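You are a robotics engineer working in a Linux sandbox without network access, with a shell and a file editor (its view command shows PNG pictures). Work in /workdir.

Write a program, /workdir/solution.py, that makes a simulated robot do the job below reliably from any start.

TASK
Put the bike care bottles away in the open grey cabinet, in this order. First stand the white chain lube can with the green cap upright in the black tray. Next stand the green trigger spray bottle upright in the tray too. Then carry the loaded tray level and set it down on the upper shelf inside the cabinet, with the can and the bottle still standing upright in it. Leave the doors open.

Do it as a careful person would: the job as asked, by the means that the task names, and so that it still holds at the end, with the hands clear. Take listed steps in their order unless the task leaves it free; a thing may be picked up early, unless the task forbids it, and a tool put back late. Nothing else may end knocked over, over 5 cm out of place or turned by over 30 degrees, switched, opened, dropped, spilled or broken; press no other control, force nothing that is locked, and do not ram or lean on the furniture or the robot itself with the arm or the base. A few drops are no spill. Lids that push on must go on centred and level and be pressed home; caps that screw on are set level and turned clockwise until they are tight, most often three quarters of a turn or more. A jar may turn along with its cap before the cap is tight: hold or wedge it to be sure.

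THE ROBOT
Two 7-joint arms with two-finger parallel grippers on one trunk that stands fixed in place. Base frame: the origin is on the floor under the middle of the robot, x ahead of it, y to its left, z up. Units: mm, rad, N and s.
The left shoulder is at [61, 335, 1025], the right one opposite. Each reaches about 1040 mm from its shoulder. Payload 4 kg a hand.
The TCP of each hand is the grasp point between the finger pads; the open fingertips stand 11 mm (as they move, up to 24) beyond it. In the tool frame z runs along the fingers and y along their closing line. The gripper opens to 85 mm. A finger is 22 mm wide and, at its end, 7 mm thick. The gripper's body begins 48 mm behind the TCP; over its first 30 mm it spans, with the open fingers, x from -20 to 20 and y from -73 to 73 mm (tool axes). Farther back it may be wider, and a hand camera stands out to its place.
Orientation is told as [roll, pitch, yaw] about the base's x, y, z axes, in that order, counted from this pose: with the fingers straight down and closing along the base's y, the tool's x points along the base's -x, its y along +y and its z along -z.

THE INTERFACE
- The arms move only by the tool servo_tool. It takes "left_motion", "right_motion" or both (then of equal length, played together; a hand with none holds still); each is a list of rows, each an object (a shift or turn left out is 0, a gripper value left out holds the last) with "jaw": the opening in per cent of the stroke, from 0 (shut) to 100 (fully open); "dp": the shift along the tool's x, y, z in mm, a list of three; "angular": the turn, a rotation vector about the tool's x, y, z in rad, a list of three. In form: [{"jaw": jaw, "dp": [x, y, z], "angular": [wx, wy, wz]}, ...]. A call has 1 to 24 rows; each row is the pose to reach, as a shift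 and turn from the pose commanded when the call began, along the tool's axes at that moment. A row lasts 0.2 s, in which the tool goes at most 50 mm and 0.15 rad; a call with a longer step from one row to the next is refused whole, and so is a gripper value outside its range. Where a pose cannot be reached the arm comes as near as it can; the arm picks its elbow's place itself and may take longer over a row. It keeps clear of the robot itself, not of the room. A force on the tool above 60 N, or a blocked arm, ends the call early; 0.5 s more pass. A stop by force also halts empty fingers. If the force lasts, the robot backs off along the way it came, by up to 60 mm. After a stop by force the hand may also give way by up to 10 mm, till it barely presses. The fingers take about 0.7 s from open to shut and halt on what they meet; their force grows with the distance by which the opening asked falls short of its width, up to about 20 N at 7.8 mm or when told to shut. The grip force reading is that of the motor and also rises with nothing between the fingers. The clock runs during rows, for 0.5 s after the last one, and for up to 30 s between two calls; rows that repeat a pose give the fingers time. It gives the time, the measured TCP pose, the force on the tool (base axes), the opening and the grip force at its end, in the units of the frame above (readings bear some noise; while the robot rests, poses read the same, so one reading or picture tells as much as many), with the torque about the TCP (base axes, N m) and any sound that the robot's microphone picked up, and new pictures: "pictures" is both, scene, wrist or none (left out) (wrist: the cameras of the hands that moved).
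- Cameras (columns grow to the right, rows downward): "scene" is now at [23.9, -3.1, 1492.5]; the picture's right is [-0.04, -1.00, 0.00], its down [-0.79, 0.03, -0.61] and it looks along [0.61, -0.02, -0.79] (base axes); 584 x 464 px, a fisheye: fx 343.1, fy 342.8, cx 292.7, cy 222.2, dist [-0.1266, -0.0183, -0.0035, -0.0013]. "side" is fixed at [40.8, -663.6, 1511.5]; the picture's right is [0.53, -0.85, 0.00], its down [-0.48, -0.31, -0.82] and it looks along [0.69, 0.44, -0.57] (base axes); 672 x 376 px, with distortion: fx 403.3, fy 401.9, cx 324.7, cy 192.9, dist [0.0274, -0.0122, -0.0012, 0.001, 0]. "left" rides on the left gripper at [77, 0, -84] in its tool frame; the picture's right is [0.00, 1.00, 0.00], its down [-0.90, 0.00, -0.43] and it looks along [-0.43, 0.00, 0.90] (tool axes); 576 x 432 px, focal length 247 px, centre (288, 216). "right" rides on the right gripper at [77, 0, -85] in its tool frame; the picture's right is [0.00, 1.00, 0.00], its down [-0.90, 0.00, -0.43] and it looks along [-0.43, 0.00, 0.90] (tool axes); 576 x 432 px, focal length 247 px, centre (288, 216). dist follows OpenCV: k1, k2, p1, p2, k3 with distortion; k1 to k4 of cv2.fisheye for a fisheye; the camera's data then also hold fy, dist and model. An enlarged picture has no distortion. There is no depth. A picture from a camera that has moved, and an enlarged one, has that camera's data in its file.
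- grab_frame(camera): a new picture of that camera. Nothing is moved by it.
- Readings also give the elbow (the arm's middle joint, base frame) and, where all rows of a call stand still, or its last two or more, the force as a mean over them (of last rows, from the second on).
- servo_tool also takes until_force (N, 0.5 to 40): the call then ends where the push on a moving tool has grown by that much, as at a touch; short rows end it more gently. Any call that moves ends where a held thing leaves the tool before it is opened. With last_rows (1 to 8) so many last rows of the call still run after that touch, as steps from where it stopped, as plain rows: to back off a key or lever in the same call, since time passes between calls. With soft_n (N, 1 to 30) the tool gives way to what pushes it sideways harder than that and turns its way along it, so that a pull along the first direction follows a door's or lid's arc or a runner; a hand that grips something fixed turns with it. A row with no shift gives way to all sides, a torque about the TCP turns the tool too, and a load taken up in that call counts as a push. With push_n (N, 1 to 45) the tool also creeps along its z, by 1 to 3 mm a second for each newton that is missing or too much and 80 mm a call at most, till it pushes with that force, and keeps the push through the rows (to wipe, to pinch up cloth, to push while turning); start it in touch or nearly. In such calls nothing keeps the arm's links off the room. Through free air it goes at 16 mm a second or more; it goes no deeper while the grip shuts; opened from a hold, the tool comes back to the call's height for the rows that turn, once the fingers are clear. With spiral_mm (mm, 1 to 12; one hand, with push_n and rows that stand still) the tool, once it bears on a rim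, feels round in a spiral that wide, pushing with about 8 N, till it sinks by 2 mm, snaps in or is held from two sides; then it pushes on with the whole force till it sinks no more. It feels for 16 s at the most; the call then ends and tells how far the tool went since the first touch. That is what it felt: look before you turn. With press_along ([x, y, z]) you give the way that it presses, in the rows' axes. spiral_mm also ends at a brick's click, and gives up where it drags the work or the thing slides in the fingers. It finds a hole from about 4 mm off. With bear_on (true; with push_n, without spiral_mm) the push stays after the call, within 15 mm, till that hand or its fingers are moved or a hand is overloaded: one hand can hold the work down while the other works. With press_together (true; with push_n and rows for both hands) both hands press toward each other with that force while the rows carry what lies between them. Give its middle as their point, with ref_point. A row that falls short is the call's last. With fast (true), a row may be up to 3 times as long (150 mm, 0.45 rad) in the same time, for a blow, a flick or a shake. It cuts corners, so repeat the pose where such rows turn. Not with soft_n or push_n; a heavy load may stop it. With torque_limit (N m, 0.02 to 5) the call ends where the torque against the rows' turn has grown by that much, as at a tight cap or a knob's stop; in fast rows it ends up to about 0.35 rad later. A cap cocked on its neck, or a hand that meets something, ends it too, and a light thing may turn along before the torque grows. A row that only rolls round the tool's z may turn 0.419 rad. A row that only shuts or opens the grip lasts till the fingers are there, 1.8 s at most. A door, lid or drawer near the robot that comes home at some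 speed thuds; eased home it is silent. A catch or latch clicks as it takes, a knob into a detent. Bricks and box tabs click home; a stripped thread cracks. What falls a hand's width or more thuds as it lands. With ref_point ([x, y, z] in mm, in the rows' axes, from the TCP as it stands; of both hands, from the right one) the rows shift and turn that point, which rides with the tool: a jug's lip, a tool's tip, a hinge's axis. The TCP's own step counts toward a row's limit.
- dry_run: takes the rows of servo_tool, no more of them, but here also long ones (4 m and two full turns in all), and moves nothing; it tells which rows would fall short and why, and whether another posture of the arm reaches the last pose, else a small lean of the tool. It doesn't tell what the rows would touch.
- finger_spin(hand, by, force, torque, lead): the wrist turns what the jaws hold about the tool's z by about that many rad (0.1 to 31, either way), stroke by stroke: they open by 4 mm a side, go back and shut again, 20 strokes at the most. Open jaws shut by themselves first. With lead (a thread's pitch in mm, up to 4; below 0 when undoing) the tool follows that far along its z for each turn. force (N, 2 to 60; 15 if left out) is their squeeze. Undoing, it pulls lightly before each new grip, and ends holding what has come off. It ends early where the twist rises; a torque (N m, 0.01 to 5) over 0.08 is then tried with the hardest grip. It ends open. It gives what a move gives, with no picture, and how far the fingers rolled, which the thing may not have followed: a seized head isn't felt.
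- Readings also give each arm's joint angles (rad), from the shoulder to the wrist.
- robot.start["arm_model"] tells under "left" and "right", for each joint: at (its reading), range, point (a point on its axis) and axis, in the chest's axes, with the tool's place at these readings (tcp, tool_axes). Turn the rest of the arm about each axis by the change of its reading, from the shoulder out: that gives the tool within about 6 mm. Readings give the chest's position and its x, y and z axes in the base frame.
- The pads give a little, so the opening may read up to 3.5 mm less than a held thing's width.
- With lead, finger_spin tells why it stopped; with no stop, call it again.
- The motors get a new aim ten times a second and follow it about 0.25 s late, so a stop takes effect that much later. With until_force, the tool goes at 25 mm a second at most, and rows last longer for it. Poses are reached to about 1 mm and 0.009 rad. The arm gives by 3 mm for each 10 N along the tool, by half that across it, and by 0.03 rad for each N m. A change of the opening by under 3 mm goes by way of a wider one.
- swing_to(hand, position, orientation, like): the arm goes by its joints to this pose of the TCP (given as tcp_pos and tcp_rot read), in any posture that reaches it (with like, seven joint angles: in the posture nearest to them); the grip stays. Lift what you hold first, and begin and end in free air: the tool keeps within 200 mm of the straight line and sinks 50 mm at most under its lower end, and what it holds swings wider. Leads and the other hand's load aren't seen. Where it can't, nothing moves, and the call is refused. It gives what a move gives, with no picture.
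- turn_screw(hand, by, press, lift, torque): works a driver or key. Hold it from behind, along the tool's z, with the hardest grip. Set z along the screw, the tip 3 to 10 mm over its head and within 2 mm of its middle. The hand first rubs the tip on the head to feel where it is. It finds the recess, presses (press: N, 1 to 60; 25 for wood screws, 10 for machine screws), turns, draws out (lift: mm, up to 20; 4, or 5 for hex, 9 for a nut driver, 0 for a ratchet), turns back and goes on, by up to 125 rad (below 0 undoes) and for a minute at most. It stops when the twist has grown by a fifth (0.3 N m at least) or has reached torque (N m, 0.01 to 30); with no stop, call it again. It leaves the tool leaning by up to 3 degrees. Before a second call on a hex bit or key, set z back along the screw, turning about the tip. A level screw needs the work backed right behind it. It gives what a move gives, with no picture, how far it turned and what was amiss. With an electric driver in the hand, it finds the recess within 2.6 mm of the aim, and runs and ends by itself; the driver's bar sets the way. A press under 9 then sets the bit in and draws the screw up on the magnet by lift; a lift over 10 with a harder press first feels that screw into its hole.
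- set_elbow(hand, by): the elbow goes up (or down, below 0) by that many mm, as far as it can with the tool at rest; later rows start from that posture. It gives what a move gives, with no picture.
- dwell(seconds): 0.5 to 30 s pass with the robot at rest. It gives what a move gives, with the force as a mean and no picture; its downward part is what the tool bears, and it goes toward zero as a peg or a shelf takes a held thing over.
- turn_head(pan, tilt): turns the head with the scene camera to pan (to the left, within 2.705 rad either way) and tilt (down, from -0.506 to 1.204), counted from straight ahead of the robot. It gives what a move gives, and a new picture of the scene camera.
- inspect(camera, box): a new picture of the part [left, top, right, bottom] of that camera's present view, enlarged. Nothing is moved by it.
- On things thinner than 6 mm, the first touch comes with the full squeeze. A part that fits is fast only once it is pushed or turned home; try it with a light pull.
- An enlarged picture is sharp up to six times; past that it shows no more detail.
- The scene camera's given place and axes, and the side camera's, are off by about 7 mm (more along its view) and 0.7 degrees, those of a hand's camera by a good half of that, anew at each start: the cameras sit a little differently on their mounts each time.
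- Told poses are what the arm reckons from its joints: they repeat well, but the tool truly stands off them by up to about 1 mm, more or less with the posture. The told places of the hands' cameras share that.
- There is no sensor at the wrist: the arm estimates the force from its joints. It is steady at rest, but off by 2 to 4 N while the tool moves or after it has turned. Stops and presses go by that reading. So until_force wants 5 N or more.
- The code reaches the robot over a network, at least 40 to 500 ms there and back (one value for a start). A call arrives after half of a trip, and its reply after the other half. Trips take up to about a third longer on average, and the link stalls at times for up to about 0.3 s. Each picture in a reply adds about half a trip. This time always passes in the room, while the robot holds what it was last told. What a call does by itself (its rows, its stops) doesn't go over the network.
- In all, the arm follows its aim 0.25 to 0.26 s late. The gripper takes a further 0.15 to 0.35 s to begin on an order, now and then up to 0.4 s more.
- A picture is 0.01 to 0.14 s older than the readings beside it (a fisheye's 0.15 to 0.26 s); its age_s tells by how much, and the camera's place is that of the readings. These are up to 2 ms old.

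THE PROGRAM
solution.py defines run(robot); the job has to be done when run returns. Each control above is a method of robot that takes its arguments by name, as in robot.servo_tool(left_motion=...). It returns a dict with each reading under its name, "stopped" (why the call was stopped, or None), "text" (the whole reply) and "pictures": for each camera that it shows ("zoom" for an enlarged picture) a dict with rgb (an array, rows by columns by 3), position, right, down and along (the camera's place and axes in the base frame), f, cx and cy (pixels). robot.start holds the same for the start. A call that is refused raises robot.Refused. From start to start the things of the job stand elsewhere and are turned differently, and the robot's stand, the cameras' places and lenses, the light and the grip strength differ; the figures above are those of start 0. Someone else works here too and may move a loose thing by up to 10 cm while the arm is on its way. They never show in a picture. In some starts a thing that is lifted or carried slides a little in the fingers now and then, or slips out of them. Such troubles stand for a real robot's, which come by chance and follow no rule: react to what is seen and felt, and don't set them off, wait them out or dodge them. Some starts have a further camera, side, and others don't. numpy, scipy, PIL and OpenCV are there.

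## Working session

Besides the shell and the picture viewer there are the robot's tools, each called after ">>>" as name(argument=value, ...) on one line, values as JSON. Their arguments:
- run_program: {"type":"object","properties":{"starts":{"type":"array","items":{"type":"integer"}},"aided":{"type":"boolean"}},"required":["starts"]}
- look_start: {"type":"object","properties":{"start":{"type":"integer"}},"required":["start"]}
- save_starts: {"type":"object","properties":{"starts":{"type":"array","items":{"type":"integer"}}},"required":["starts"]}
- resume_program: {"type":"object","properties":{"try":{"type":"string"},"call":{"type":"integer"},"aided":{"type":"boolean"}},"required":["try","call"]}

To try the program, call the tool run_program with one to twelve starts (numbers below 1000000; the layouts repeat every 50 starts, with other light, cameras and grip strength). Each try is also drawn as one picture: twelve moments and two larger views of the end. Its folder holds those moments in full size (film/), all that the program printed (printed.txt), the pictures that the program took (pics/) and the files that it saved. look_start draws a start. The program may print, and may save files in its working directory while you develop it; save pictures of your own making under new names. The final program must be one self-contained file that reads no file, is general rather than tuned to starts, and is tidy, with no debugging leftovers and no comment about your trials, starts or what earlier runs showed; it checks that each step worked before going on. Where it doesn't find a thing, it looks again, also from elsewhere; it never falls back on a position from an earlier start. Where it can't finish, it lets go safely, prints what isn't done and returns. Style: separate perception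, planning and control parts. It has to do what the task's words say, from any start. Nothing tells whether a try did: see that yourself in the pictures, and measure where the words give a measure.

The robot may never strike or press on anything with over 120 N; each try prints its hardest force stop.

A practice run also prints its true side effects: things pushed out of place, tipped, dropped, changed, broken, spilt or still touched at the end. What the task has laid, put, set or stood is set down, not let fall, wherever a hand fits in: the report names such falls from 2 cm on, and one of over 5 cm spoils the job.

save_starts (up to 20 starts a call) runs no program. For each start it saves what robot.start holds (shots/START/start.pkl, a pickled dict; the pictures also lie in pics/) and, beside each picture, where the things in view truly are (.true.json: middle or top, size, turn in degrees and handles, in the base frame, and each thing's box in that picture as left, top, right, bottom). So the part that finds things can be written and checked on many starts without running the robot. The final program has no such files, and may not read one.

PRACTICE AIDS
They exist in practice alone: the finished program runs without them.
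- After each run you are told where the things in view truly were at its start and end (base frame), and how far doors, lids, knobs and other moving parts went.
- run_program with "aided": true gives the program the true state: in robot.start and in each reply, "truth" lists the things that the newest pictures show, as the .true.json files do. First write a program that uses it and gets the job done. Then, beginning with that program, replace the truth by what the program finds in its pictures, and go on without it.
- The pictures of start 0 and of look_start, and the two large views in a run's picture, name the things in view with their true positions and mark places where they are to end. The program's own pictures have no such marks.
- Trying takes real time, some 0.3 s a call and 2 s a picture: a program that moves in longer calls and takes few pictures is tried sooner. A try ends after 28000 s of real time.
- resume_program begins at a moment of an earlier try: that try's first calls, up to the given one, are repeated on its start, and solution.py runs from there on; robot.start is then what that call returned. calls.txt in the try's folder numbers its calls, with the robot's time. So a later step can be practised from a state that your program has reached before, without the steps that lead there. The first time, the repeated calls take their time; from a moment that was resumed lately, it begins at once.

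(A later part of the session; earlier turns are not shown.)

```bash
cd /workdir; cat src/a_head.py
```

```text
"""Stand the lube can and the spray bottle in the tray, then carry the tray to the upper shelf.

The empty tray is first set lengthwise near the front of the cabinet's top. The can goes into its
far half and the bottle into its near half, and both hands pinch its long walls for the carry.

Parts: shapes, perception, planning, control, job. Units are mm, rad and N; a pose is a 4 x 4
matrix in the base frame, and most geometry works on whole stacks of poses at once.
"""
import contextlib
import itertools
from collections import namedtuple

import cv2
import numpy as np
from scipy.spatial.transform import Rotation

# ======================================================================================
# Geometry and the shapes of things
# ======================================================================================

SIDES = ("left", "right")
DEG = np.pi / 180
STROKE = 85.0
TOOL_DOWN = np.diag([-1.0, 1.0, -1.0])      # the tool's axes at orientation [0, 0, 0]

# Cabinet frame: on the floor under the middle of the top's front edge, x into the cabinet.
TOP_Z, TOP_THICK, TOP_DEPTH, TOP_HALF = 900.0, 19.0, 450.0, 375.0
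SHELF_Z, SHELF_FRONT, SHELF_HALF = 482.0, 32.0, 345.0
DOOR_HINGE, DOOR_WIDTH, DOOR_SPLAY, DOOR_Z = (-8.0, 345.0), 335.0, 15 * DEG, 878.0

# Frames of the loose things: the middle of the foot, z up. The tray's x runs along its long
# side; the bottle's x points the way of its nozzle.
TRAY_HALF, TRAY_HEIGHT, TRAY_FLOOR = (101.0, 86.0), 34.0, 4.0
TRAY_WALL, WALL_SLOPE = (92.0, 77.0), 7.5 * DEG       # where the walls are pinched, and their lean
CAN_RADIUS, CAN_HEIGHT, CAP_Z = 33.0, 176.0, 130.0
BOTTLE_HEIGHT = 225.0
WEIGHT = {"can": 4.0, "bottle": 5.5, "tray": 2.2}
LOAD = ("can", "bottle")                              # what goes into the tray, in this order
FLOOR_HALF, CAN_SEAT = (88.0, 73.0), 47.0           # the tray's floor, and where the can goes on its x axis


class Failure(Exception):
    """The job cannot be taken any further."""


class Setback(Exception):
    """A step went wrong; the job goes on from what is seen next."""


def shift(x=0.0, y=0.0, z=0.0):
    x, y, z = np.broadcast_arrays(x, y, z)
    pose = np.tile(np.eye(4), x.shape + (1, 1))
    pose[..., :3, 3] = np.stack([x, y, z], -1)
    return pose


def turn(axis, angle):
    """Rotation about the axis 'x', 'y' or 'z'."""
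    angle = np.asarray(angle, float)
    i, j = {"x": (1, 2), "y": (2, 0), "z": (0, 1)}[axis]
    pose = np.tile(np.eye(4), angle.shape + (1, 1))
    pose[..., i, i] = pose[..., j, j] = np.cos(angle)
    pose[..., j, i], pose[..., i, j] = np.sin(angle), -np.sin(angle)
    return pose


def placed(x, y, z, yaw=0.0):
    return shift(x, y, z) @ turn("z", yaw)


def from_parts(position, rotation):
    pose = shift(*np.moveaxis(np.asarray(position, float), -1, 0))
    pose[..., :3, :3] = rotation
    return pose


def inverse(pose):
    return np.linalg.inv(pose)


def origin(pose):
    return pose[..., :3, 3]


def yaw_of(pose):
    return np.arctan2(pose[..., 1, 0], pose[..., 0, 0])


def tilt_of(pose):
    return np.arccos(np.clip(pose[..., 2, 2], -1, 1))


def wrapped(angle, period=2 * np.pi):
    return (angle + period / 2) % period - period / 2


def length(vector):
    return np.linalg.norm(vector, axis=-1)


def unit(vector):
    return vector / (length(vector)[..., None] + 1e-12)


def carried(pose, points):
    """Points (P, 3) of the pose's frame, in the outer frame."""
    return np.asarray(points, float) @ np.swapaxes(pose[..., :3, :3], -1, -2) + pose[..., None, :3, 3]


def rotation_vector(pose):
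    rotations = Rotation.from_matrix(pose[..., :3, :3].reshape(-1, 3, 3))
    return rotations.as_rotvec().reshape(pose.shape[:-2] + (3,))


def displacement(move, spin):
    """The pose that is shifted by move and turned by the rotation vector spin."""
    spin = np.asarray(spin, float)
    matrices = Rotation.from_rotvec(spin.reshape(-1, 3)).as_matrix()
    return from_parts(move, matrices.reshape(spin.shape[:-1] + (3, 3)))


def gap(a, b):
    """The distance and the angle between two poses."""
    step = inverse(a) @ b
    return length(origin(step)), length(rotation_vector(step))


def between(a, b, fractions):
    """Poses at these fractions of the straight way from a to b, along a new first axis."""
    step = inverse(a) @ b
    return a @ displacement(np.multiply.outer(fractions, origin(step)),
                            np.multiply.outer(fractions, rotation_vector(step)))


def raised(pose, height):
    return shift(0, 0, height) @ pose


def at_height(pose, height):
    return raised(pose, height - pose[..., 2, 3])


def pointing(azimuth, dip):
    """The tool's fingers toward an azimuth, dip below level, with its camera on top."""
    return turn("z", azimuth) @ turn("y", np.pi / 2 + np.asarray(dip)) @ turn("z", np.pi)


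def grid(*axes):
    """Every combination of the values, as one flat array for each axis."""
    return [a.ravel() for a in np.meshgrid(*axes, indexing="ij")]


def best_first(scores, count):
    return np.argsort(-scores, kind="stable")[:count]


def prism(frame, x, y, z, radius=0.0):
    """A box over these ranges of a frame, its upright edges rounded: (pose, half sizes, radius)."""
    ranges = np.array([x, y, z], float)
    return frame @ shift(*ranges.mean(1)), np.abs(ranges[:, 1] - ranges[:, 0]) / 2, radius


def ground_under(pose):
    """The height of the top or of the shelf, whichever a thing is over."""
    return TOP_Z if pose[2, 3] > TOP_Z - 100 else SHELF_Z


def door_frame(sign):
    """A door's hinge in the cabinet frame, x along the door; sign is +1 for the left one."""
    return placed(DOOR_HINGE[0], sign * DOOR_HINGE[1], 0, np.pi - sign * DOOR_SPLAY)


def furniture_prisms(cabinet):
    """The cabinet, the wall behind it and the room that the tool chest beside it takes up."""
    depth, width = (0, TOP_DEPTH), (-TOP_HALF, TOP_HALF)
    prisms = [prism(cabinet, depth, width, (TOP_Z - TOP_THICK, TOP_Z)),
              prism(cabinet, (SHELF_FRONT, TOP_DEPTH), width, (0, SHELF_Z)),
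              prism(cabinet, (TOP_DEPTH + 15, 900), (-2000, 2000), (0, 2500)),
              prism(cabinet, (-50, TOP_DEPTH), (465, 1250), (0, 965)),
              prism(cabinet, (160, 345), (575, 765), (965, 1235))]
    for sign in (1, -1):
        prisms.append(prism(cabinet, depth, (sign * (SHELF_HALF + 5), sign * TOP_HALF), (0, TOP_Z)))
        prisms.append(prism(cabinet @ door_frame(sign), (0, DOOR_WIDTH), (-12, 12), (0, DOOR_Z + 2)))
    return prisms


def thing_prisms(name, pose):
    if name == "tray":
        x, y = TRAY_HALF
        return [prism(pose, (-x, x), (-y, y), (0, TRAY_HEIGHT), 10)]
    if name == "can":
        span = (-CAN_RADIUS, CAN_RADIUS)
        return [prism(pose, span, span, (0, CAN_HEIGHT), CAN_RADIUS)]
    return [prism(pose, (-40, 40), (-26, 26), (0, 105), 24),
            prism(pose, (-29, 29), (-21, 21), (105, 135), 20),
            prism(pose, (-16, 48), (-16, 16), (135, 190), 14),
            prism(pose, (-41, 58), (-12, 12), (181, BOTTLE_HEIGHT))]


def thing_balls(name):
    """Balls (x, y, z, radius) that fill a thing, in its own frame."""
    if name == "tray":
        x, y = np.array(TRAY_HALF) - 15
        ring = [(u * x, v * y) for u in np.linspace(-1, 1, 7) for v in np.linspace(-1, 1, 6)
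                if max(abs(u), abs(v)) == 1]
        return np.array([(u, v, 17, 17) for u, v in ring])
    if name == "can":
        return np.array([(0, 0, z, CAN_RADIUS) for z in (33, 70, 107, 144)])
    return np.array([(x, 0, z, 26) for x in (-14, 14) for z in (26, 55, 82)]
                    + [(0, 0, 120, 23), (0, 0, 160, 17), (41, 0, 170, 12)]
                    + [(x, 0, 208, 17) for x in (-25, 0, 22, 44)], float)


def fingertip_reach(opening):
    """How far the fingertips stand beyond the TCP at an opening."""
    return 24 - 57 * (1 - np.sqrt(1 - ((opening / 2 - 5) / 57) ** 2))


def hand_balls(opening):
    """Balls (x, y, z, radius) that fill the gripper and its cameras, in the tool frame."""
    tip, half = fingertip_reach(opening), opening / 2
    knee = np.array([half + 19, tip - 48, 16])
    knuckle = np.array([53 + opening / 12, -68 - opening / 3, 15])
    finger = [(half + 6, tip - 11, 12), (half + 8, tip - 30, 14), knee, (knee + knuckle) / 2, knuckle]
    balls = [(0, sign * y, z, r) for y, z, r in finger for sign in (1, -1)]
    balls += [(0, 0, -70, 22), (0, 24, -86, 24), (0, -24, -86, 24), (0, 0, -122, 39),
              (84, 0, -103, 20), (55, 0, -115, 12), (-43, 0, -97, 17), (-43, 0, -116, 17)]
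    balls += [(60, y, -159, 23) for y in (-28, 0, 28)]
    return np.array(balls, float)


class Arm:
    """Kinematics of one arm. Joint angles come in stacks (..., 7)."""

    def __init__(self, start, side):
        model = start["arm_model"][side]
        chest = from_parts(start["chest position"], np.array(start["chest axes"]).T)
        self.reading = np.array(model["at"])
        self.low, self.high = np.array(model["range"]).T
        self.points = carried(chest, model["point"])
        self.axes = unit(np.array(model["axis"]) @ chest[:3, :3].T)
        tool_axes = Rotation.from_matrix(np.array(model["tool_axes"]).T).as_matrix()
        self.tool = chest @ from_parts(model["tcp"], tool_axes)
        self.twists = np.zeros((7, 4, 4))
        self.twists[:, :3, :3] = np.cross(np.eye(3), self.axes[:, None])
        self.twists[:, :3, 3] = np.cross(self.points, self.axes)
        self.upright, points, axes = self.forward(np.zeros(7))
        self.roll_signs = np.sign(axes[::2, 2])
        self.shoulder = np.append(points[0, :2], points[1, 2])
        self.upper, self.fore, self.hand = np.diff(np.append(points[1::2, 2], self.upright[2, 3]))

    def forward(self, joints):
        """The tool's pose, and a point on each joint's axis with its direction."""
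        change = (np.asarray(joints) - self.reading)[..., None, None]
        frames = np.eye(4) + np.sin(change) * self.twists + (1 - np.cos(change)) * (self.twists @ self.twists)
        for i in range(1, 7):
            frames[..., i, :, :] = frames[..., i - 1, :, :] @ frames[..., i, :, :]
        turns = frames[..., :3, :3]
        points = (turns @ self.points[..., None])[..., 0] + origin(frames)
        return frames[..., 6, :, :] @ self.tool, points, (turns @ self.axes[..., None])[..., 0]

    def track(self, joints, target, rounds):
        """The least change of the joints that meets the target, and whether it does."""
        for remaining in range(rounds, -1, -1):
            tool, points, axes = self.forward(joints)
            spin = np.cross(tool[..., :3, :3], target[..., :3, :3], axis=-2).sum(-1) / 2
            error = np.concatenate([(origin(target) - origin(tool)) / 300, spin], -1)
            if not remaining:
                return joints, length(error) < 0.005
            columns = np.concatenate([np.cross(axes, origin(tool)[..., None, :] - points) / 300, axes], -1)
            gram = np.swapaxes(columns, -1, -2) @ columns + 1e-3 * np.eye(6)
            step = (columns @ np.linalg.solve(gram, error[..., None]))[..., 0]
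            joints = np.clip(joints + np.clip(step, -0.4, 0.4), self.low, self.high)

    def wrist_reach(self, tool):
        """The vector from the shoulder to the wrist."""
        return origin(tool) - self.hand * tool[..., :3, 2] - self.shoulder

    def postures(self, targets, swivels=np.arange(-100, 101, 20) * DEG):
        """Postures for a stack of targets: the index of each one's target, and its joints."""
        reach = length(self.wrist_reach(targets))
        within = np.flatnonzero((reach > 200) & (reach < self.upper + self.fore - 3))
        index, swivel, flip = grid(within, swivels, [1, -1])
        wrist, reach = self.wrist_reach(targets)[index], reach[index, None]
        line = wrist / reach
        across = unit(np.cross(line, [0, 0, 1]))
        out = np.cos(swivel)[:, None] * np.cross(across, line) + np.sin(swivel)[:, None] * across
        along = (self.upper ** 2 - self.fore ** 2 + reach ** 2) / (2 * reach)
        elbow = along * line + np.sqrt(self.upper ** 2 - along ** 2) * out
        upper, fore = unit(elbow), unit(wrist - elbow)
        bend_axis = unit(np.cross(upper, fore))
        shoulder_turn = np.stack([np.cross(bend_axis, upper), bend_axis, upper], -1)
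        fore_turn = np.stack([np.cross(bend_axis, fore), bend_axis, fore], -1)
        wrist_turn = np.swapaxes(fore_turn, 1, 2) @ targets[index, :3, :3] @ self.upright[:3, :3].T
        joints = np.column_stack([*self.roll_pitch_roll(shoulder_turn, 1), np.arccos((upper * fore).sum(1)),
                                  *self.roll_pitch_roll(wrist_turn, flip)])
        joints[:, ::2] *= self.roll_signs
        keep = self.slack(joints) > 0
        joints, met = self.track(joints[keep], targets[index[keep]], 4)
        return index[keep][met], joints[met]

    @staticmethod
    def roll_pitch_roll(matrix, sign):
        """Angles about z, y and z that make up the rotation, the middle one with this sign."""
        return (np.arctan2(sign * matrix[:, 1, 2], sign * matrix[:, 0, 2]),
                sign * np.arccos(np.clip(matrix[:, 2, 2], -1, 1)),
                np.arctan2(sign * matrix[:, 2, 1], -sign * matrix[:, 2, 0]))

    def slack(self, joints):
        """How far the posture is from the nearest joint limit, or from a stretched elbow."""
        room = np.minimum(joints - self.low, self.high - joints).min(-1)
        return np.minimum(room, joints[..., 3] - 0.22)

    def shoulder_torque(self, joints, load):
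        """The torque (N m) with which the shoulder holds up the arm and a load in the hand."""
        tool, points, axes = self.forward(joints)
        weights = ((19.4, points[..., 3, :]), (19.9, points[..., 5, :]), (10.4 + load, origin(tool)))
        moment = sum(weight * (place - self.shoulder) for weight, place in weights)
        return np.abs(np.cross(moment, axes[..., 1, :])[..., 2]) / 1000

    def balls(self, joints, opening):
        """Centres and radii of balls that fill the arm, from the upper arm out to the hand."""
        tool, points, _ = self.forward(joints)
        weights = np.zeros((len(LINK_BALLS), 7))
        for row, (joint, fraction, _) in zip(weights, LINK_BALLS):
            row[joint], row[min(joint + 2, 6)] = 1 - fraction, fraction
        hand = hand_balls(opening)
        return (np.concatenate([weights @ points, carried(tool, hand[:, :3])], -2),
                np.concatenate([[radius for _, _, radius in LINK_BALLS], hand[:, 3]]))


def distinctness(joints):
    """1 where shoulder and wrist are both well bent, falling to 0 where two of their axes line up."""
    return np.minimum(np.abs(joints[..., [1, 5]]) / [0.2, 0.35], 1.0).min(-1)


# Balls along the links: the joint that a link starts at, the fraction of its length, the radius.
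LINK_BALLS = ([(1, f, 50) for f in (0.2, 0.35, 0.5, 0.65, 0.8)] + [(1, 0.92, 58), (3, 0.0, 60)]
              + [(3, f, r) for f, r in ((0.17, 54), (0.34, 46), (0.5, 42), (0.66, 42), (0.83, 48))]
              + [(5, f, r) for f, r in ((0.0, 52), (0.22, 46), (0.45, 41), (0.68, 40), (0.9, 40))])
UPPER_ARM_BALLS, FINGER_BALLS = 7, 10
```

```bash
cd /workdir; cat src/b_sight.py
```

```text
# ======================================================================================
# Perception
# ======================================================================================
# Each thing is a set of edges. Those on its outline are sought in the pictures of all three
# cameras, and one least-squares fit gives the things' poses and the errors of the cameras' mounts.

CAMERAS = ("scene", *SIDES)
UNKNOWNS = (*CAMERAS, "cabinet", *WEIGHT)
# How the inside of an outline differs from the outside, and a clear step in each of these cues.
# The cabinet's paint is a bluish grey, against which the tray is dark and yellowish.
GREEN, ORANGE, LIGHT, BLUISH, DRAB = range(5)
CONTRAST = (22.0, 30.0, 0.15, 0.05, 0.3)
SURE, LIKELY, FOUND = 0.65, 0.5, 0.38           # shares of an outline that are seen where they should be
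COARSE, FINE = (30, 22, 15, 10, 6, 4, 3), (12, 8, 5, 4, 3)      # mm within which edges are sought, in turn
CLUTTER_HEIGHT = 130.0

# Standard deviations of poses, at first and from look to look: shifts along x, y and z, then turns about them.
SCENE_ERROR, SCENE_DRIFT = (5, 5, 10, 0.012, 0.012, 0.012), (0.2, 0.2, 0.2, 2e-4, 2e-4, 2e-4)
WRIST_ERROR, WRIST_DRIFT = (2.5, 2.5, 5, 0.007, 0.007, 0.007), (0.3, 0.3, 0.3, 6e-4, 6e-4, 6e-4)
CABINET_ERROR, CABINET_DRIFT = (40, 40, 0.2, 1e-4, 1e-4, 0.1), (0.1, 0.1, 0, 0, 0, 1e-4)
STANDING_ERROR, STANDING_DRIFT = (30, 30, 0.3, 0.002, 0.002, 0.5), (3, 3, 0, 0, 0, 0.05)
ONE_HAND_ERROR, TWO_HAND_ERROR = (2, 2, 10, 0.04, 0.04, 0.15), (2, 2, 6, 0.05, 0.015, 0.03)
RIDING_ERROR = (1.5, 1.5, 0.4, 0.003, 0.003, 0.02)
ERRORS = np.concatenate([SCENE_ERROR, *[WRIST_ERROR] * 2, CABINET_ERROR, *[STANDING_ERROR] * 3])
DRIFTS = np.concatenate([SCENE_DRIFT, *[WRIST_DRIFT] * 2, CABINET_DRIFT, *[STANDING_DRIFT] * 3])

Edges = namedtuple("Edges", "points first second cues")       # first, second: normals of the faces that meet
Outline = namedtuple("Outline", "points pixels normals scale cues")     # scale: pixels to a mm


def joined(*parts):
    return Edges(*map(np.concatenate, zip(*parts)))


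def solid(cue, rings, power=2.0, count=40):
    """The edges of a mesh through superellipses, each given as (z, middle's x, half length, half width)."""
    rings = np.array(rings, float)
    heights = np.union1d(rings[:, 0], np.arange(rings[0, 0], rings[-1, 0], 6.0))
    z, x, a, b = (np.interp(heights, rings[:, 0], column)[:, None] for column in rings.T)
    angle = np.linspace(0, 2 * np.pi, count, endpoint=False)
    radius = (np.abs(np.cos(angle)) ** power + np.abs(np.sin(angle)) ** power) ** (-1 / power)
    corners = np.stack(np.broadcast_arrays(x + a * radius * np.cos(angle), b * radius * np.sin(angle), z), -1)
    following = np.roll(corners, -1, 1)
    faces = unit(np.cross(following[:-1] - corners[1:], following[1:] - corners[:-1]))
    lid = np.zeros_like(faces[:1]) + [0, 0, 1]
    points, first, second = (np.concatenate(pair).reshape(-1, 3) for pair in (
        ((corners + following) / 2, (corners[:-1] + corners[1:]) / 2),
        (np.concatenate([-lid, faces]), np.roll(faces, 1, 1)),
        (np.concatenate([faces, lid]), faces)))
    return Edges(points, first, second, np.full(len(points), cue))


def border(cue, start, end, outward, count):
    """A straight edge of a thin plate."""
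    points = np.linspace(start, end, 2 * count + 1)[1::2]
    face = np.zeros_like(points) + unit(np.cross(np.subtract(end, start), outward))
    lip = 0.05 * unit(np.array(outward, float))
    return Edges(points, lip + face, lip - face, np.full(count, cue))


def cabinet_edges():
    """The rim of the top and the front of the upper shelf."""
    parts = [border(LIGHT, (x, -SHELF_HALF, z - TOP_THICK), (x, SHELF_HALF, z - TOP_THICK), (-1, 0, -1), count)
             for x, z, count in ((0, TOP_Z, 40), (SHELF_FRONT, SHELF_Z, 20))]
    parts += [border(BLUISH, (0, y, TOP_Z), (TOP_DEPTH, y, TOP_Z), (0, y, 0), 24) for y in (-TOP_HALF, TOP_HALF)]
    parts += [border(BLUISH, (TOP_DEPTH, -TOP_HALF, TOP_Z), (TOP_DEPTH, TOP_HALF, TOP_Z), (1, 0, 0), 30)]
    return joined(*parts)


def pad_edges():
    """The light flanks of the fully open finger pads, in the tool frame."""
    x, near, far, parts = 11.3, -26.3, 8.0, []
    for sign in (1, -1):
        inner, outer = sign * 43.85, sign * 49.2
        parts += [border(LIGHT, (x, inner, near), (x, inner, far), (0, -sign, 0), 12),
                  border(LIGHT, (x, outer, near), (x, outer, -2), (0, sign, 0), 10),
                  border(LIGHT, (x, inner, near), (x, outer, near), (0, 0, -1), 5)]
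    return joined(*parts)


def bottle_edges():
    """The green body, less its labels and its joint to the collar, and the orange collar, trigger and nozzle."""
    body = solid(GREEN, [(0, 0, 35, 21), (4, 0, 40.5, 26), (75, 0, 40.7, 26), (87, 0, 38.4, 24.3), (103, 0, 30.4, 20),
                         (118, 0, 22.8, 17.7), (132, 0, 15.6, 14.8), (140, 0, 12.6, 12.6), (160, 0, 12.3, 12.3)], 2.2)
    x, _, z = body.points.T
    bare = (z < 158) & ((z > 66) | (np.abs(x) > 34))
    return joined(Edges(*(a[bare] for a in body)),
                  solid(ORANGE, [(163, 0, 16, 16), (180, 0, 16, 16)], count=20),
                  solid(ORANGE, [(156, 36.5, 3, 5), (164, 43, 4, 6), (180, 41, 5, 6), (195, 38, 6, 6)], 4, 12),
                  solid(ORANGE, [(206, 51, 7, 7.5), (221, 51, 7, 7.5)], 4, 16))


EDGES = {
    "cabinet": cabinet_edges(), "pads": pad_edges(), "bottle": bottle_edges(),
    "tray": solid(DRAB, [(0, 0, 90.5, 75.5), (TRAY_HEIGHT - 2, 0, *TRAY_HALF), (TRAY_HEIGHT, 0, *TRAY_HALF)], 16, 80),
    "can": solid(GREEN, [(CAP_Z, 0, 32.7, 32.7), (170, 0, 32.2, 32.2), (174, 0, 31, 31), (CAN_HEIGHT, 0, 27, 27)])}
YAWS = {"tray": np.arange(-90, 90, 6) * DEG, "can": np.zeros(1), "bottle": np.arange(-180, 180, 20) * DEG}


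def blocked(eye, points, balls, prisms):
    """Whether a ball (x, y, z, radius) or a prism stands between the eye and each point."""
    distance = length(points - eye)
    offsets = balls[:, :3] - eye
    along = (points - eye) / distance[:, None] @ offsets.T
    aside = (offsets ** 2).sum(1) - along ** 2
    hidden = ((aside < balls[:, 3] ** 2) & (along > balls[:, 3]) & (along < distance[:, None] + 10)).any(1)
    for pose, half, _ in prisms:
        start, ends = carried(inverse(pose), [eye]), carried(inverse(pose), points)
        crossings = (np.array([3 - half, half - 3])[:, None] - start) / (ends - start + 1e-9)
        entry, leaving = crossings.min(0).max(-1), crossings.max(0).min(-1)
        hidden |= (entry < leaving) & (entry > 0) & (entry < 1 - 3 / distance)
    return hidden


class View:
    """One picture, and the place from which it was taken."""

    def __init__(self, camera, picture, mounts):
        self.camera, self.mounts = camera, mounts
        axes = Rotation.from_matrix(np.array([picture[key] for key in ("right", "down", "along")]).T)
        self.told = from_parts(picture["position"], axes.as_matrix())
        self.focal = np.array([picture["f"], picture.get("fy", picture["f"])])
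        self.centre = np.array([picture["cx"], picture["cy"]])
        self.fisheye = picture["dist"] if picture.get("model") == "fisheye" else None
        self.size = np.array(picture["rgb"].shape[1::-1])
        self.rgb = cv2.GaussianBlur(picture["rgb"].astype(np.float32), (0, 0), 0.7)
        grey = self.rgb.mean(-1)
        red, green, blue = np.moveaxis(self.rgb, -1, 0)
        gain = np.clip(100 / (cv2.GaussianBlur(grey, (0, 0), 12) + 1), 1, 2.2)
        light = np.log(grey + 15)
        tint = np.log(blue + 15) - light
        usual = np.median(tint[light > 3.5])
        bluish = 1.5 * np.clip(tint - usual, -0.1, 0.1)
        cues = (gain * np.maximum(green - np.maximum(red, blue), 0),
                gain * np.maximum(np.minimum(red - green, green - blue), 0), light, bluish, -5 * bluish - 0.5 * light)
        self.cues = [np.float32(cue / contrast) for cue, contrast in zip(cues, CONTRAST)]

    @property
    def pose(self):
        return self.told @ self.mounts[self.camera]

    def project(self, points):
        local = (points - origin(self.pose)) @ self.pose[:3, :3]
        if self.fisheye is None:
            return local[..., :2] / np.maximum(local[..., 2:], 1.0) * self.focal + self.centre
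        angle = np.arctan2(length(local[..., :2]), local[..., 2])
        bent = angle * np.polyval([*self.fisheye[::-1], 1], np.minimum(angle, 1.3) ** 2)
        return unit(local[..., :2]) * bent[..., None] * self.focal + self.centre

    def contains(self, pixels):
        return ((pixels > 4) & (pixels < self.size - 5)).all(-1)

    def sample(self, pixels, cues):
        """The cue of each outline point, at pixels (K, N, 2)."""
        values = np.zeros(pixels.shape[:-1])
        for cue in np.unique(cues):
            values[:, cues == cue] = cv2.remap(self.cues[cue], np.float32(pixels[:, cues == cue]), None,
                                               cv2.INTER_LINEAR, borderMode=cv2.BORDER_REPLICATE)
        return values

    def outline(self, edges, pose, balls=np.zeros((0, 4)), prisms=()):
        """The points of a thing's outline that are in the picture and not hidden."""
        eye = origin(self.pose)
        toward = carried(inverse(pose), [eye]) - edges.points
        first, second = (edges.first * toward).sum(1), (edges.second * toward).sum(1)
        on = first * second < 0
        normals = unit(np.abs(second[on, None]) * edges.first[on] + np.abs(first[on, None]) * edges.second[on])
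        points, normals = carried(pose, edges.points[on]), normals @ pose[:3, :3].T
        pixels = self.project(points)
        tangents = unit(self.project(points + np.cross(normals, unit(points - eye))) - pixels)
        across = tangents[:, ::-1] * [1, -1]
        scale = ((self.project(points + normals) - pixels) * across).sum(1)
        shown = self.contains(pixels) & ((points - eye) @ self.pose[:3, 2] > 20) & ~blocked(eye, points, balls, prisms)
        return Outline(*(a[shown] for a in (points, pixels, across * np.sign(scale)[:, None], np.abs(scale), edges.cues[on])))

    def agreement(self, outline, margin, pixels=None):
        """How well each outline point has its cue on the inside and not on the outside, 1 at best."""
        pixels = outline.pixels[None] if pixels is None else pixels
        if not len(outline.cues):
            return np.zeros(pixels.shape[:-1])
        offset = outline.normals * np.maximum(margin * outline.scale, 2.0)[:, None]
        step = self.sample(pixels - offset, outline.cues) - self.sample(pixels + offset, outline.cues)
        return np.clip(step, -0.5, 1) * self.contains(pixels)

    def edge_offsets(self, outline, reach):
        """How far outward (px) the likeliest edge lies from each outline point, and how clear it is."""
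        marks = np.arange(-12, 13)
        stride = np.maximum(reach * outline.scale, 4.0) / 10
        line = outline.pixels + marks[:, None, None] * stride[:, None] * outline.normals
        profile = np.mean([self.sample(line + side * outline.normals[:, ::-1] * [1, -1], outline.cues)
                           for side in (-1.5, 0, 1.5)], 0)
        step = np.maximum(profile[:-4] - profile[4:], 0)
        best = (np.sqrt(step) * np.exp(-(marks[2:-2, None] / 11) ** 2)).argmax(0)
        near = np.abs(np.arange(len(step))[:, None] - best) <= 3
        peak = (step * near).max(0)
        weights = near * np.maximum(step - 0.6 * peak, 0)
        return marks[2:-2] @ weights / (weights.sum(0) + 1e-9) * stride, np.clip(2 * peak - 0.4, 0, 1)

    def slopes(self, outline, frame):
        """How far each outline point moves outward (px) with the six small motions of a frame."""
        moved = self.project(outline.points[:, None] + frame[:3, :3].T) - outline.pixels[:, None]
        along = (moved * outline.normals[:, None]).sum(-1)
        return np.hstack([along, np.cross(carried(inverse(frame), outline.points), along)])


def pose_error(reference, pose):
    step = inverse(reference) @ pose
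    return np.concatenate([origin(step), rotation_vector(step)])


def level_shifts(frame, reach, step):
    """A square of level shifts along a frame's axes."""
    steps = np.arange(-reach, reach + 1, step)
    return origin(shift(*grid(steps, steps))) @ frame[:3, :3].T


class Sight:
    """Knows where the things are. things holds their poses; one that is set there is the next look's guess."""

    def __init__(self, driver):
        self.driver = driver
        self.things, self.clutter = {}, []
        self.mounts = dict.fromkeys(CAMERAS, np.eye(4))
        self.known, self.covariance = dict(self.mounts), np.diag(ERRORS ** 2)       # from the looks so far
        self.views, self.pads_found, self.box = {}, set(), None

    # ---- taking pictures

    def find_cabinet(self):
        """Find the cabinet, turning the head elsewhere while it is not seen, and aim the head at it."""
        pictures = {camera: self.driver.robot.start["pictures"][camera] for camera in CAMERAS}
        for pan in (None, 0.0, -0.9, 0.9, -1.8, 1.8):
            if pan is not None:
                pictures["scene"] = self.driver.call("turn_head", pan=pan, tilt=0.85)["pictures"]["scene"]
            self.take_in(pictures)
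            self.assume("cabinet", self.search_cabinet(), CABINET_ERROR)
            self.fit(COARSE)
            if self.support("cabinet") > LIKELY:
                return self.aim_head()
        raise Failure("the cabinet cannot be found")

    def aim_head(self):
        """Turn the head to the cabinet, and choose the part of its view that is enlarged from now on."""
        cabinet = self.things["cabinet"]
        x, y, z = origin(cabinet @ shift(150, 0, TOP_Z)) - origin(self.views["scene"].pose)
        reply = self.driver.call("turn_head", pan=float(np.arctan2(y, x)), tilt=float(np.arctan2(-z, np.hypot(x, y))))
        view = View("scene", reply["pictures"]["scene"], self.mounts)
        corners = [(x, y, z) for y in (-TOP_HALF - 25, TOP_HALF + 25) for x, z in (
            (0, TOP_Z), (60, TOP_Z + BOTTLE_HEIGHT), (TOP_DEPTH, TOP_Z + BOTTLE_HEIGHT), (0, SHELF_Z - 40))]
        pixels = np.clip(view.project(carried(cabinet, corners)), 0, view.size)
        self.box = [int(value) for value in (*pixels.min(0), *pixels.max(0))]

    def look(self, held=()):
        """Update every pose from new pictures; held names a thing in hand, and then those that ride on it."""
        pictures = {"scene": self.driver.call("inspect", camera="scene", box=self.box)["pictures"]["zoom"]}
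        for side in SIDES:
            pictures[side] = self.driver.call("grab_frame", camera=side)["pictures"][side]
        self.digest(pictures, held)

    def take_in(self, pictures):
        driver = self.driver
        self.views = {camera: View(camera, picture, self.mounts) for camera, picture in pictures.items()}
        self.balls = np.vstack([np.column_stack(driver.arms[side].balls(driver.joints(side), driver.opening(side)))
                                for side in SIDES]) + [0, 0, 0, 2]
        self.open_sides = {side for side in SIDES if side in pictures and driver.opening(side) > STROKE - 1.5}
        for side in self.open_sides - self.pads_found:
            self.search_pads(side)

    def digest(self, pictures, held):
        self.take_in(pictures)
        if held:
            self.assume_held(held)
        for name in WEIGHT:
            if self.things.get(name) is not self.known.get(name):
                self.assume(name, self.resting(name, self.things[name]), STANDING_ERROR)
        unsure = np.sqrt(self.covariance.diagonal()[:3].sum()) > 8
        covariance = self.fit(COARSE if unsure else FINE)
        for name in ("tray", "bottle", "can"):
            if name not in held and self.found_elsewhere(name):
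                covariance = self.fit(FINE)
        self.covariance = covariance + np.diag(DRIFTS ** 2)
        self.known = {name: pose for name, pose in {**self.mounts, **self.things}.items() if name not in held}

    def find_clutter(self):
        """Note the room taken by coloured things on the upper shelf, and by all that is behind them."""
        cabinet, view, cell = self.things["cabinet"], self.views["scene"], 3.0
        x, y = np.meshgrid(np.arange(SHELF_FRONT + 10, 340, cell), np.arange(-SHELF_HALF, SHELF_HALF, cell))
        points = origin(cabinet @ shift(x, y, SHELF_Z))
        tints = np.log(cv2.remap(view.rgb, np.float32(view.project(points)), None, cv2.INTER_LINEAR) + 10)
        tints -= tints.mean(-1, keepdims=True)
        hidden = blocked(origin(view.pose), points.reshape(-1, 3), self.balls, furniture_prisms(cabinet)[:1])
        coloured = (length(tints - np.median(tints, (0, 1))) > 0.19) & ~hidden.reshape(x.shape)
        count, labels = cv2.connectedComponents(cv2.morphologyEx(np.uint8(coloured), cv2.MORPH_OPEN, np.ones((3, 3))))
        patches = [labels == label for label in range(1, count)]
        self.clutter = [prism(cabinet, (x[patch].min(), TOP_DEPTH), (y[patch].min(), y[patch].max()),
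                              (SHELF_Z, SHELF_Z + CLUTTER_HEIGHT), min(np.ptp(y[patch]) / 2, 45))
                        for patch in patches if patch.sum() > 30]

    # ---- weighing a pose

    def outlines(self, name, pose):
        """A thing's outline in each view, less what the robot, the furniture and other things hide."""
        balls = [self.balls] + [np.column_stack([carried(self.things[other], thing_balls(other)[:, :3]),
                                                 thing_balls(other)[:, 3] + 2])
                                for other in WEIGHT if other != name and other in self.things]
        prisms = furniture_prisms(self.things["cabinet"])
        if name == "bottle":                    # its own head and neck hide the orange parts from behind
            prisms += [prism(pose, (-42, 45), (-15, 15), (181, 227)), prism(pose, (-11, 11), (-11, 11), (110, 190))]
        return [(view, view.outline(EDGES[name], pose, np.vstack(balls), prisms)) for view in self.views.values()]

    def evidence(self, name, pose, margin):
        return np.concatenate([view.agreement(outline, margin)[0] for view, outline in self.outlines(name, pose)])

    def support(self, name, pose=None, margin=2.0):
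        """The share of a thing's outline that is seen; it is low also where little of it is in view."""
        pose = self.things.get(name) if pose is None else pose
        scores = [] if pose is None else self.evidence(name, pose, margin)
        return np.sum(scores) / (len(scores) + 6)

    def sees(self, name):
        return self.support(name) > FOUND

    def misses(self, name):
        """Whether a thing's place is in view, and the thing is not there."""
        return (FOUND - self.evidence(name, self.things[name], 3.0)).sum() > 6

    def likeliest(self, name, poses, margin):
        return max(poses, key=lambda pose: (self.evidence(name, pose, margin) - 0.3).sum())

    def resting(self, name, pose):
        """The pose in which a thing stands level on what is under it."""
        (x, y, _), ground = origin(pose), ground_under(pose)
        if name != "tray" and "tray" in self.things:
            ground += TRAY_FLOOR * (np.abs(origin(inverse(self.things["tray"]) @ pose)[:2]) < FLOOR_HALF).all()
        return placed(x, y, ground, yaw_of(pose))

    # ---- searching

    def best_shift(self, name, poses, shifts, margin, cameras=CAMERAS):
        """Of these poses after each of these shifts, the one at which the outline agrees best."""
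        scores = np.zeros((len(poses), len(shifts)))
        for (row, pose), view in itertools.product(zip(scores, poses), self.views.values()):
            if view.camera in cameras:
                outline = view.outline(EDGES[name], pose)
                outline = Outline(*(a[::len(outline.cues) // 60 + 1] for a in outline))
                row += view.agreement(outline, margin, view.project(outline.points + shifts[:, None])).sum(1)
        i, j = np.unravel_index(scores.argmax(), scores.shape)
        return shift(*shifts[j]) @ poses[i]

    def search_cabinet(self):
        """The likeliest pose of a cabinet that faces the robot from within its reach."""
        poses = turn("z", np.arange(-120, 121, 4) * DEG) @ shift(550)
        return self.best_shift("cabinet", poses, level_shifts(np.eye(4), 320, 16), 16.0, ["scene"])

    def search_top(self, name):
        """The likeliest pose of a thing that stands anywhere on the cabinet's top."""
        cabinet = self.things["cabinet"]
        yaws = yaw_of(self.things.get(name, cabinet)) + YAWS[name]
        found = [self.best_shift(name, placed(*origin(cabinet @ shift(x, y, TOP_Z)), yaws),
                                 level_shifts(cabinet, 72, 8), 6.0)
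                 for x, y in zip(*grid([80, 230, 380], [-300, -150, 0, 150, 300]))]
        pose = self.resting(name, self.likeliest(name, found, 5.0))
        return self.best_shift(name, pose @ turn("z", YAWS[name] / 20), level_shifts(cabinet, 10, 2), 3.0)

    def found_elsewhere(self, name):
        """Look for a thing that is not clearly seen at its place. Tells whether it has a new one."""
        guess = self.things.get(name)
        if guess is not None and (ground_under(guess) == SHELF_Z or self.support(name) > SURE):
            found = guess @ turn("z", np.pi if name == "bottle" else 0)
        else:
            found = self.search_top(name)
        better = self.support(name, found, 3.0) > max(self.support(name, guess, 3.0) + 0.06, LIKELY)
        if better:
            self.assume(name, found, STANDING_ERROR)
        return better

    def search_slide(self, names):
        """How far the held things have most likely slid down in the fingers."""
        pose = self.things[names[0]]
        drops = np.arange(0, np.clip(pose[2, 3] - ground_under(pose), 0, 70) + 4, 3.0)
        return max(drops, key=lambda drop: sum((self.evidence(name, raised(self.things[name], -drop), 3.0) - 0.3).sum()
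                                               for name in names))

    def search_pads(self, side):
        """Move a hand's camera on its mount till it sees the finger pads where they are."""
        view, tool = self.views[side], self.driver.pose(side)
        steps = np.linspace(-1, 1, 21)
        shifts = origin(shift(*grid(10 * steps, 10 * steps, 18 * steps))) @ view.pose[:3, :3].T
        seeming = self.best_shift("pads", [tool], shifts, 1.2, [side])
        if view.agreement(view.outline(EDGES["pads"], seeming), 1.2).mean() > 0.85:
            self.mounts[side] = inverse(view.told) @ tool @ inverse(seeming) @ view.pose
            self.pads_found.add(side)

    # ---- fitting

    def assume(self, name, pose, error):
        """Start afresh on a pose, with these standard deviations."""
        self.things[name] = self.known[name] = pose
        own = np.repeat(np.array(UNKNOWNS) == name, 6)
        self.covariance[own] = self.covariance[:, own] = 0
        self.covariance[own, own] = np.square(error)

    def assume_held(self, names):
        """Start afresh on things that can only move as one, with the first of them."""
        drop, shared = self.search_slide(names), np.zeros((len(UNKNOWNS), 6, 6))
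        for name in names:
            self.assume(name, raised(self.things[name], -drop), RIDING_ERROR)
            local = inverse(self.things[name]) @ self.things[names[0]]
            axes = local[:3, :3]
            shared[UNKNOWNS.index(name)] = np.block([[axes, np.cross(origin(local), axes.T).T], [0 * axes, axes]])
        shared = shared.reshape(-1, 6) * (ONE_HAND_ERROR if len(names) == 1 else TWO_HAND_ERROR)
        self.covariance += shared @ shared.T

    def fit(self, reaches):
        """Adjust all poses to the edges within each reach in turn; returns their covariance."""
        prior = np.linalg.inv(self.covariance)
        for reach in reaches:
            slopes, offsets, weights, scales = self.measure(reach)
            poses = {**self.mounts, **self.things}
            off = np.concatenate([pose_error(self.known[name], poses[name]) if name in poses else np.zeros(6)
                                  for name in UNKNOWNS])
            change = np.zeros(len(prior))
            for width in (2.0, 0.5, 0.3, 0.2):
                tolerance = np.maximum(reach * scales, 4.0) * width
                weighted = slopes.T * weights / (1 + ((offsets - slopes @ change) / tolerance) ** 2) ** 2
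                information = prior + weighted @ slopes
                change = np.linalg.solve(information, weighted @ offsets - prior @ off)
            for name, step in zip(UNKNOWNS, change.reshape(-1, 6)):
                if name in poses:
                    (self.mounts if name in CAMERAS else self.things)[name] = poses[name] @ displacement(step[:3], step[3:])
        return np.linalg.inv(information)

    def measure(self, reach):
        """For each outline point: its slopes by all poses, its edge's offset, a weight, and its scale."""
        sightings = [(name, *pair) for name, pose in self.things.items() for pair in self.outlines(name, pose)]
        sightings += [("pads", self.views[side], self.views[side].outline(EDGES["pads"], self.driver.pose(side)))
                      for side in self.open_sides & self.pads_found]
        rows = [(np.zeros((0, len(ERRORS))), [], [], [])]
        for name, view, outline in sightings:
            count = len(outline.cues)
            if count:
                slopes = np.zeros((count, len(UNKNOWNS), 6))
                slopes[:, UNKNOWNS.index(view.camera)] = -view.slopes(outline, view.pose)
                if name != "pads":
                    slopes[:, UNKNOWNS.index(name)] = view.slopes(outline, self.things[name])
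                    slopes[:, UNKNOWNS.index("can"), 5] = 0             # it is round
                offsets, clear = view.edge_offsets(outline, 2.0 if name == "pads" else reach)
                variance = 0.6 ** 2 + ((0.2 if name == "pads" else 0.8) * outline.scale) ** 2
                rows.append((slopes.reshape(count, -1), offsets, clear / variance / (1 + count / 25), outline.scale))
        return [np.concatenate(column) for column in zip(*rows)]
```

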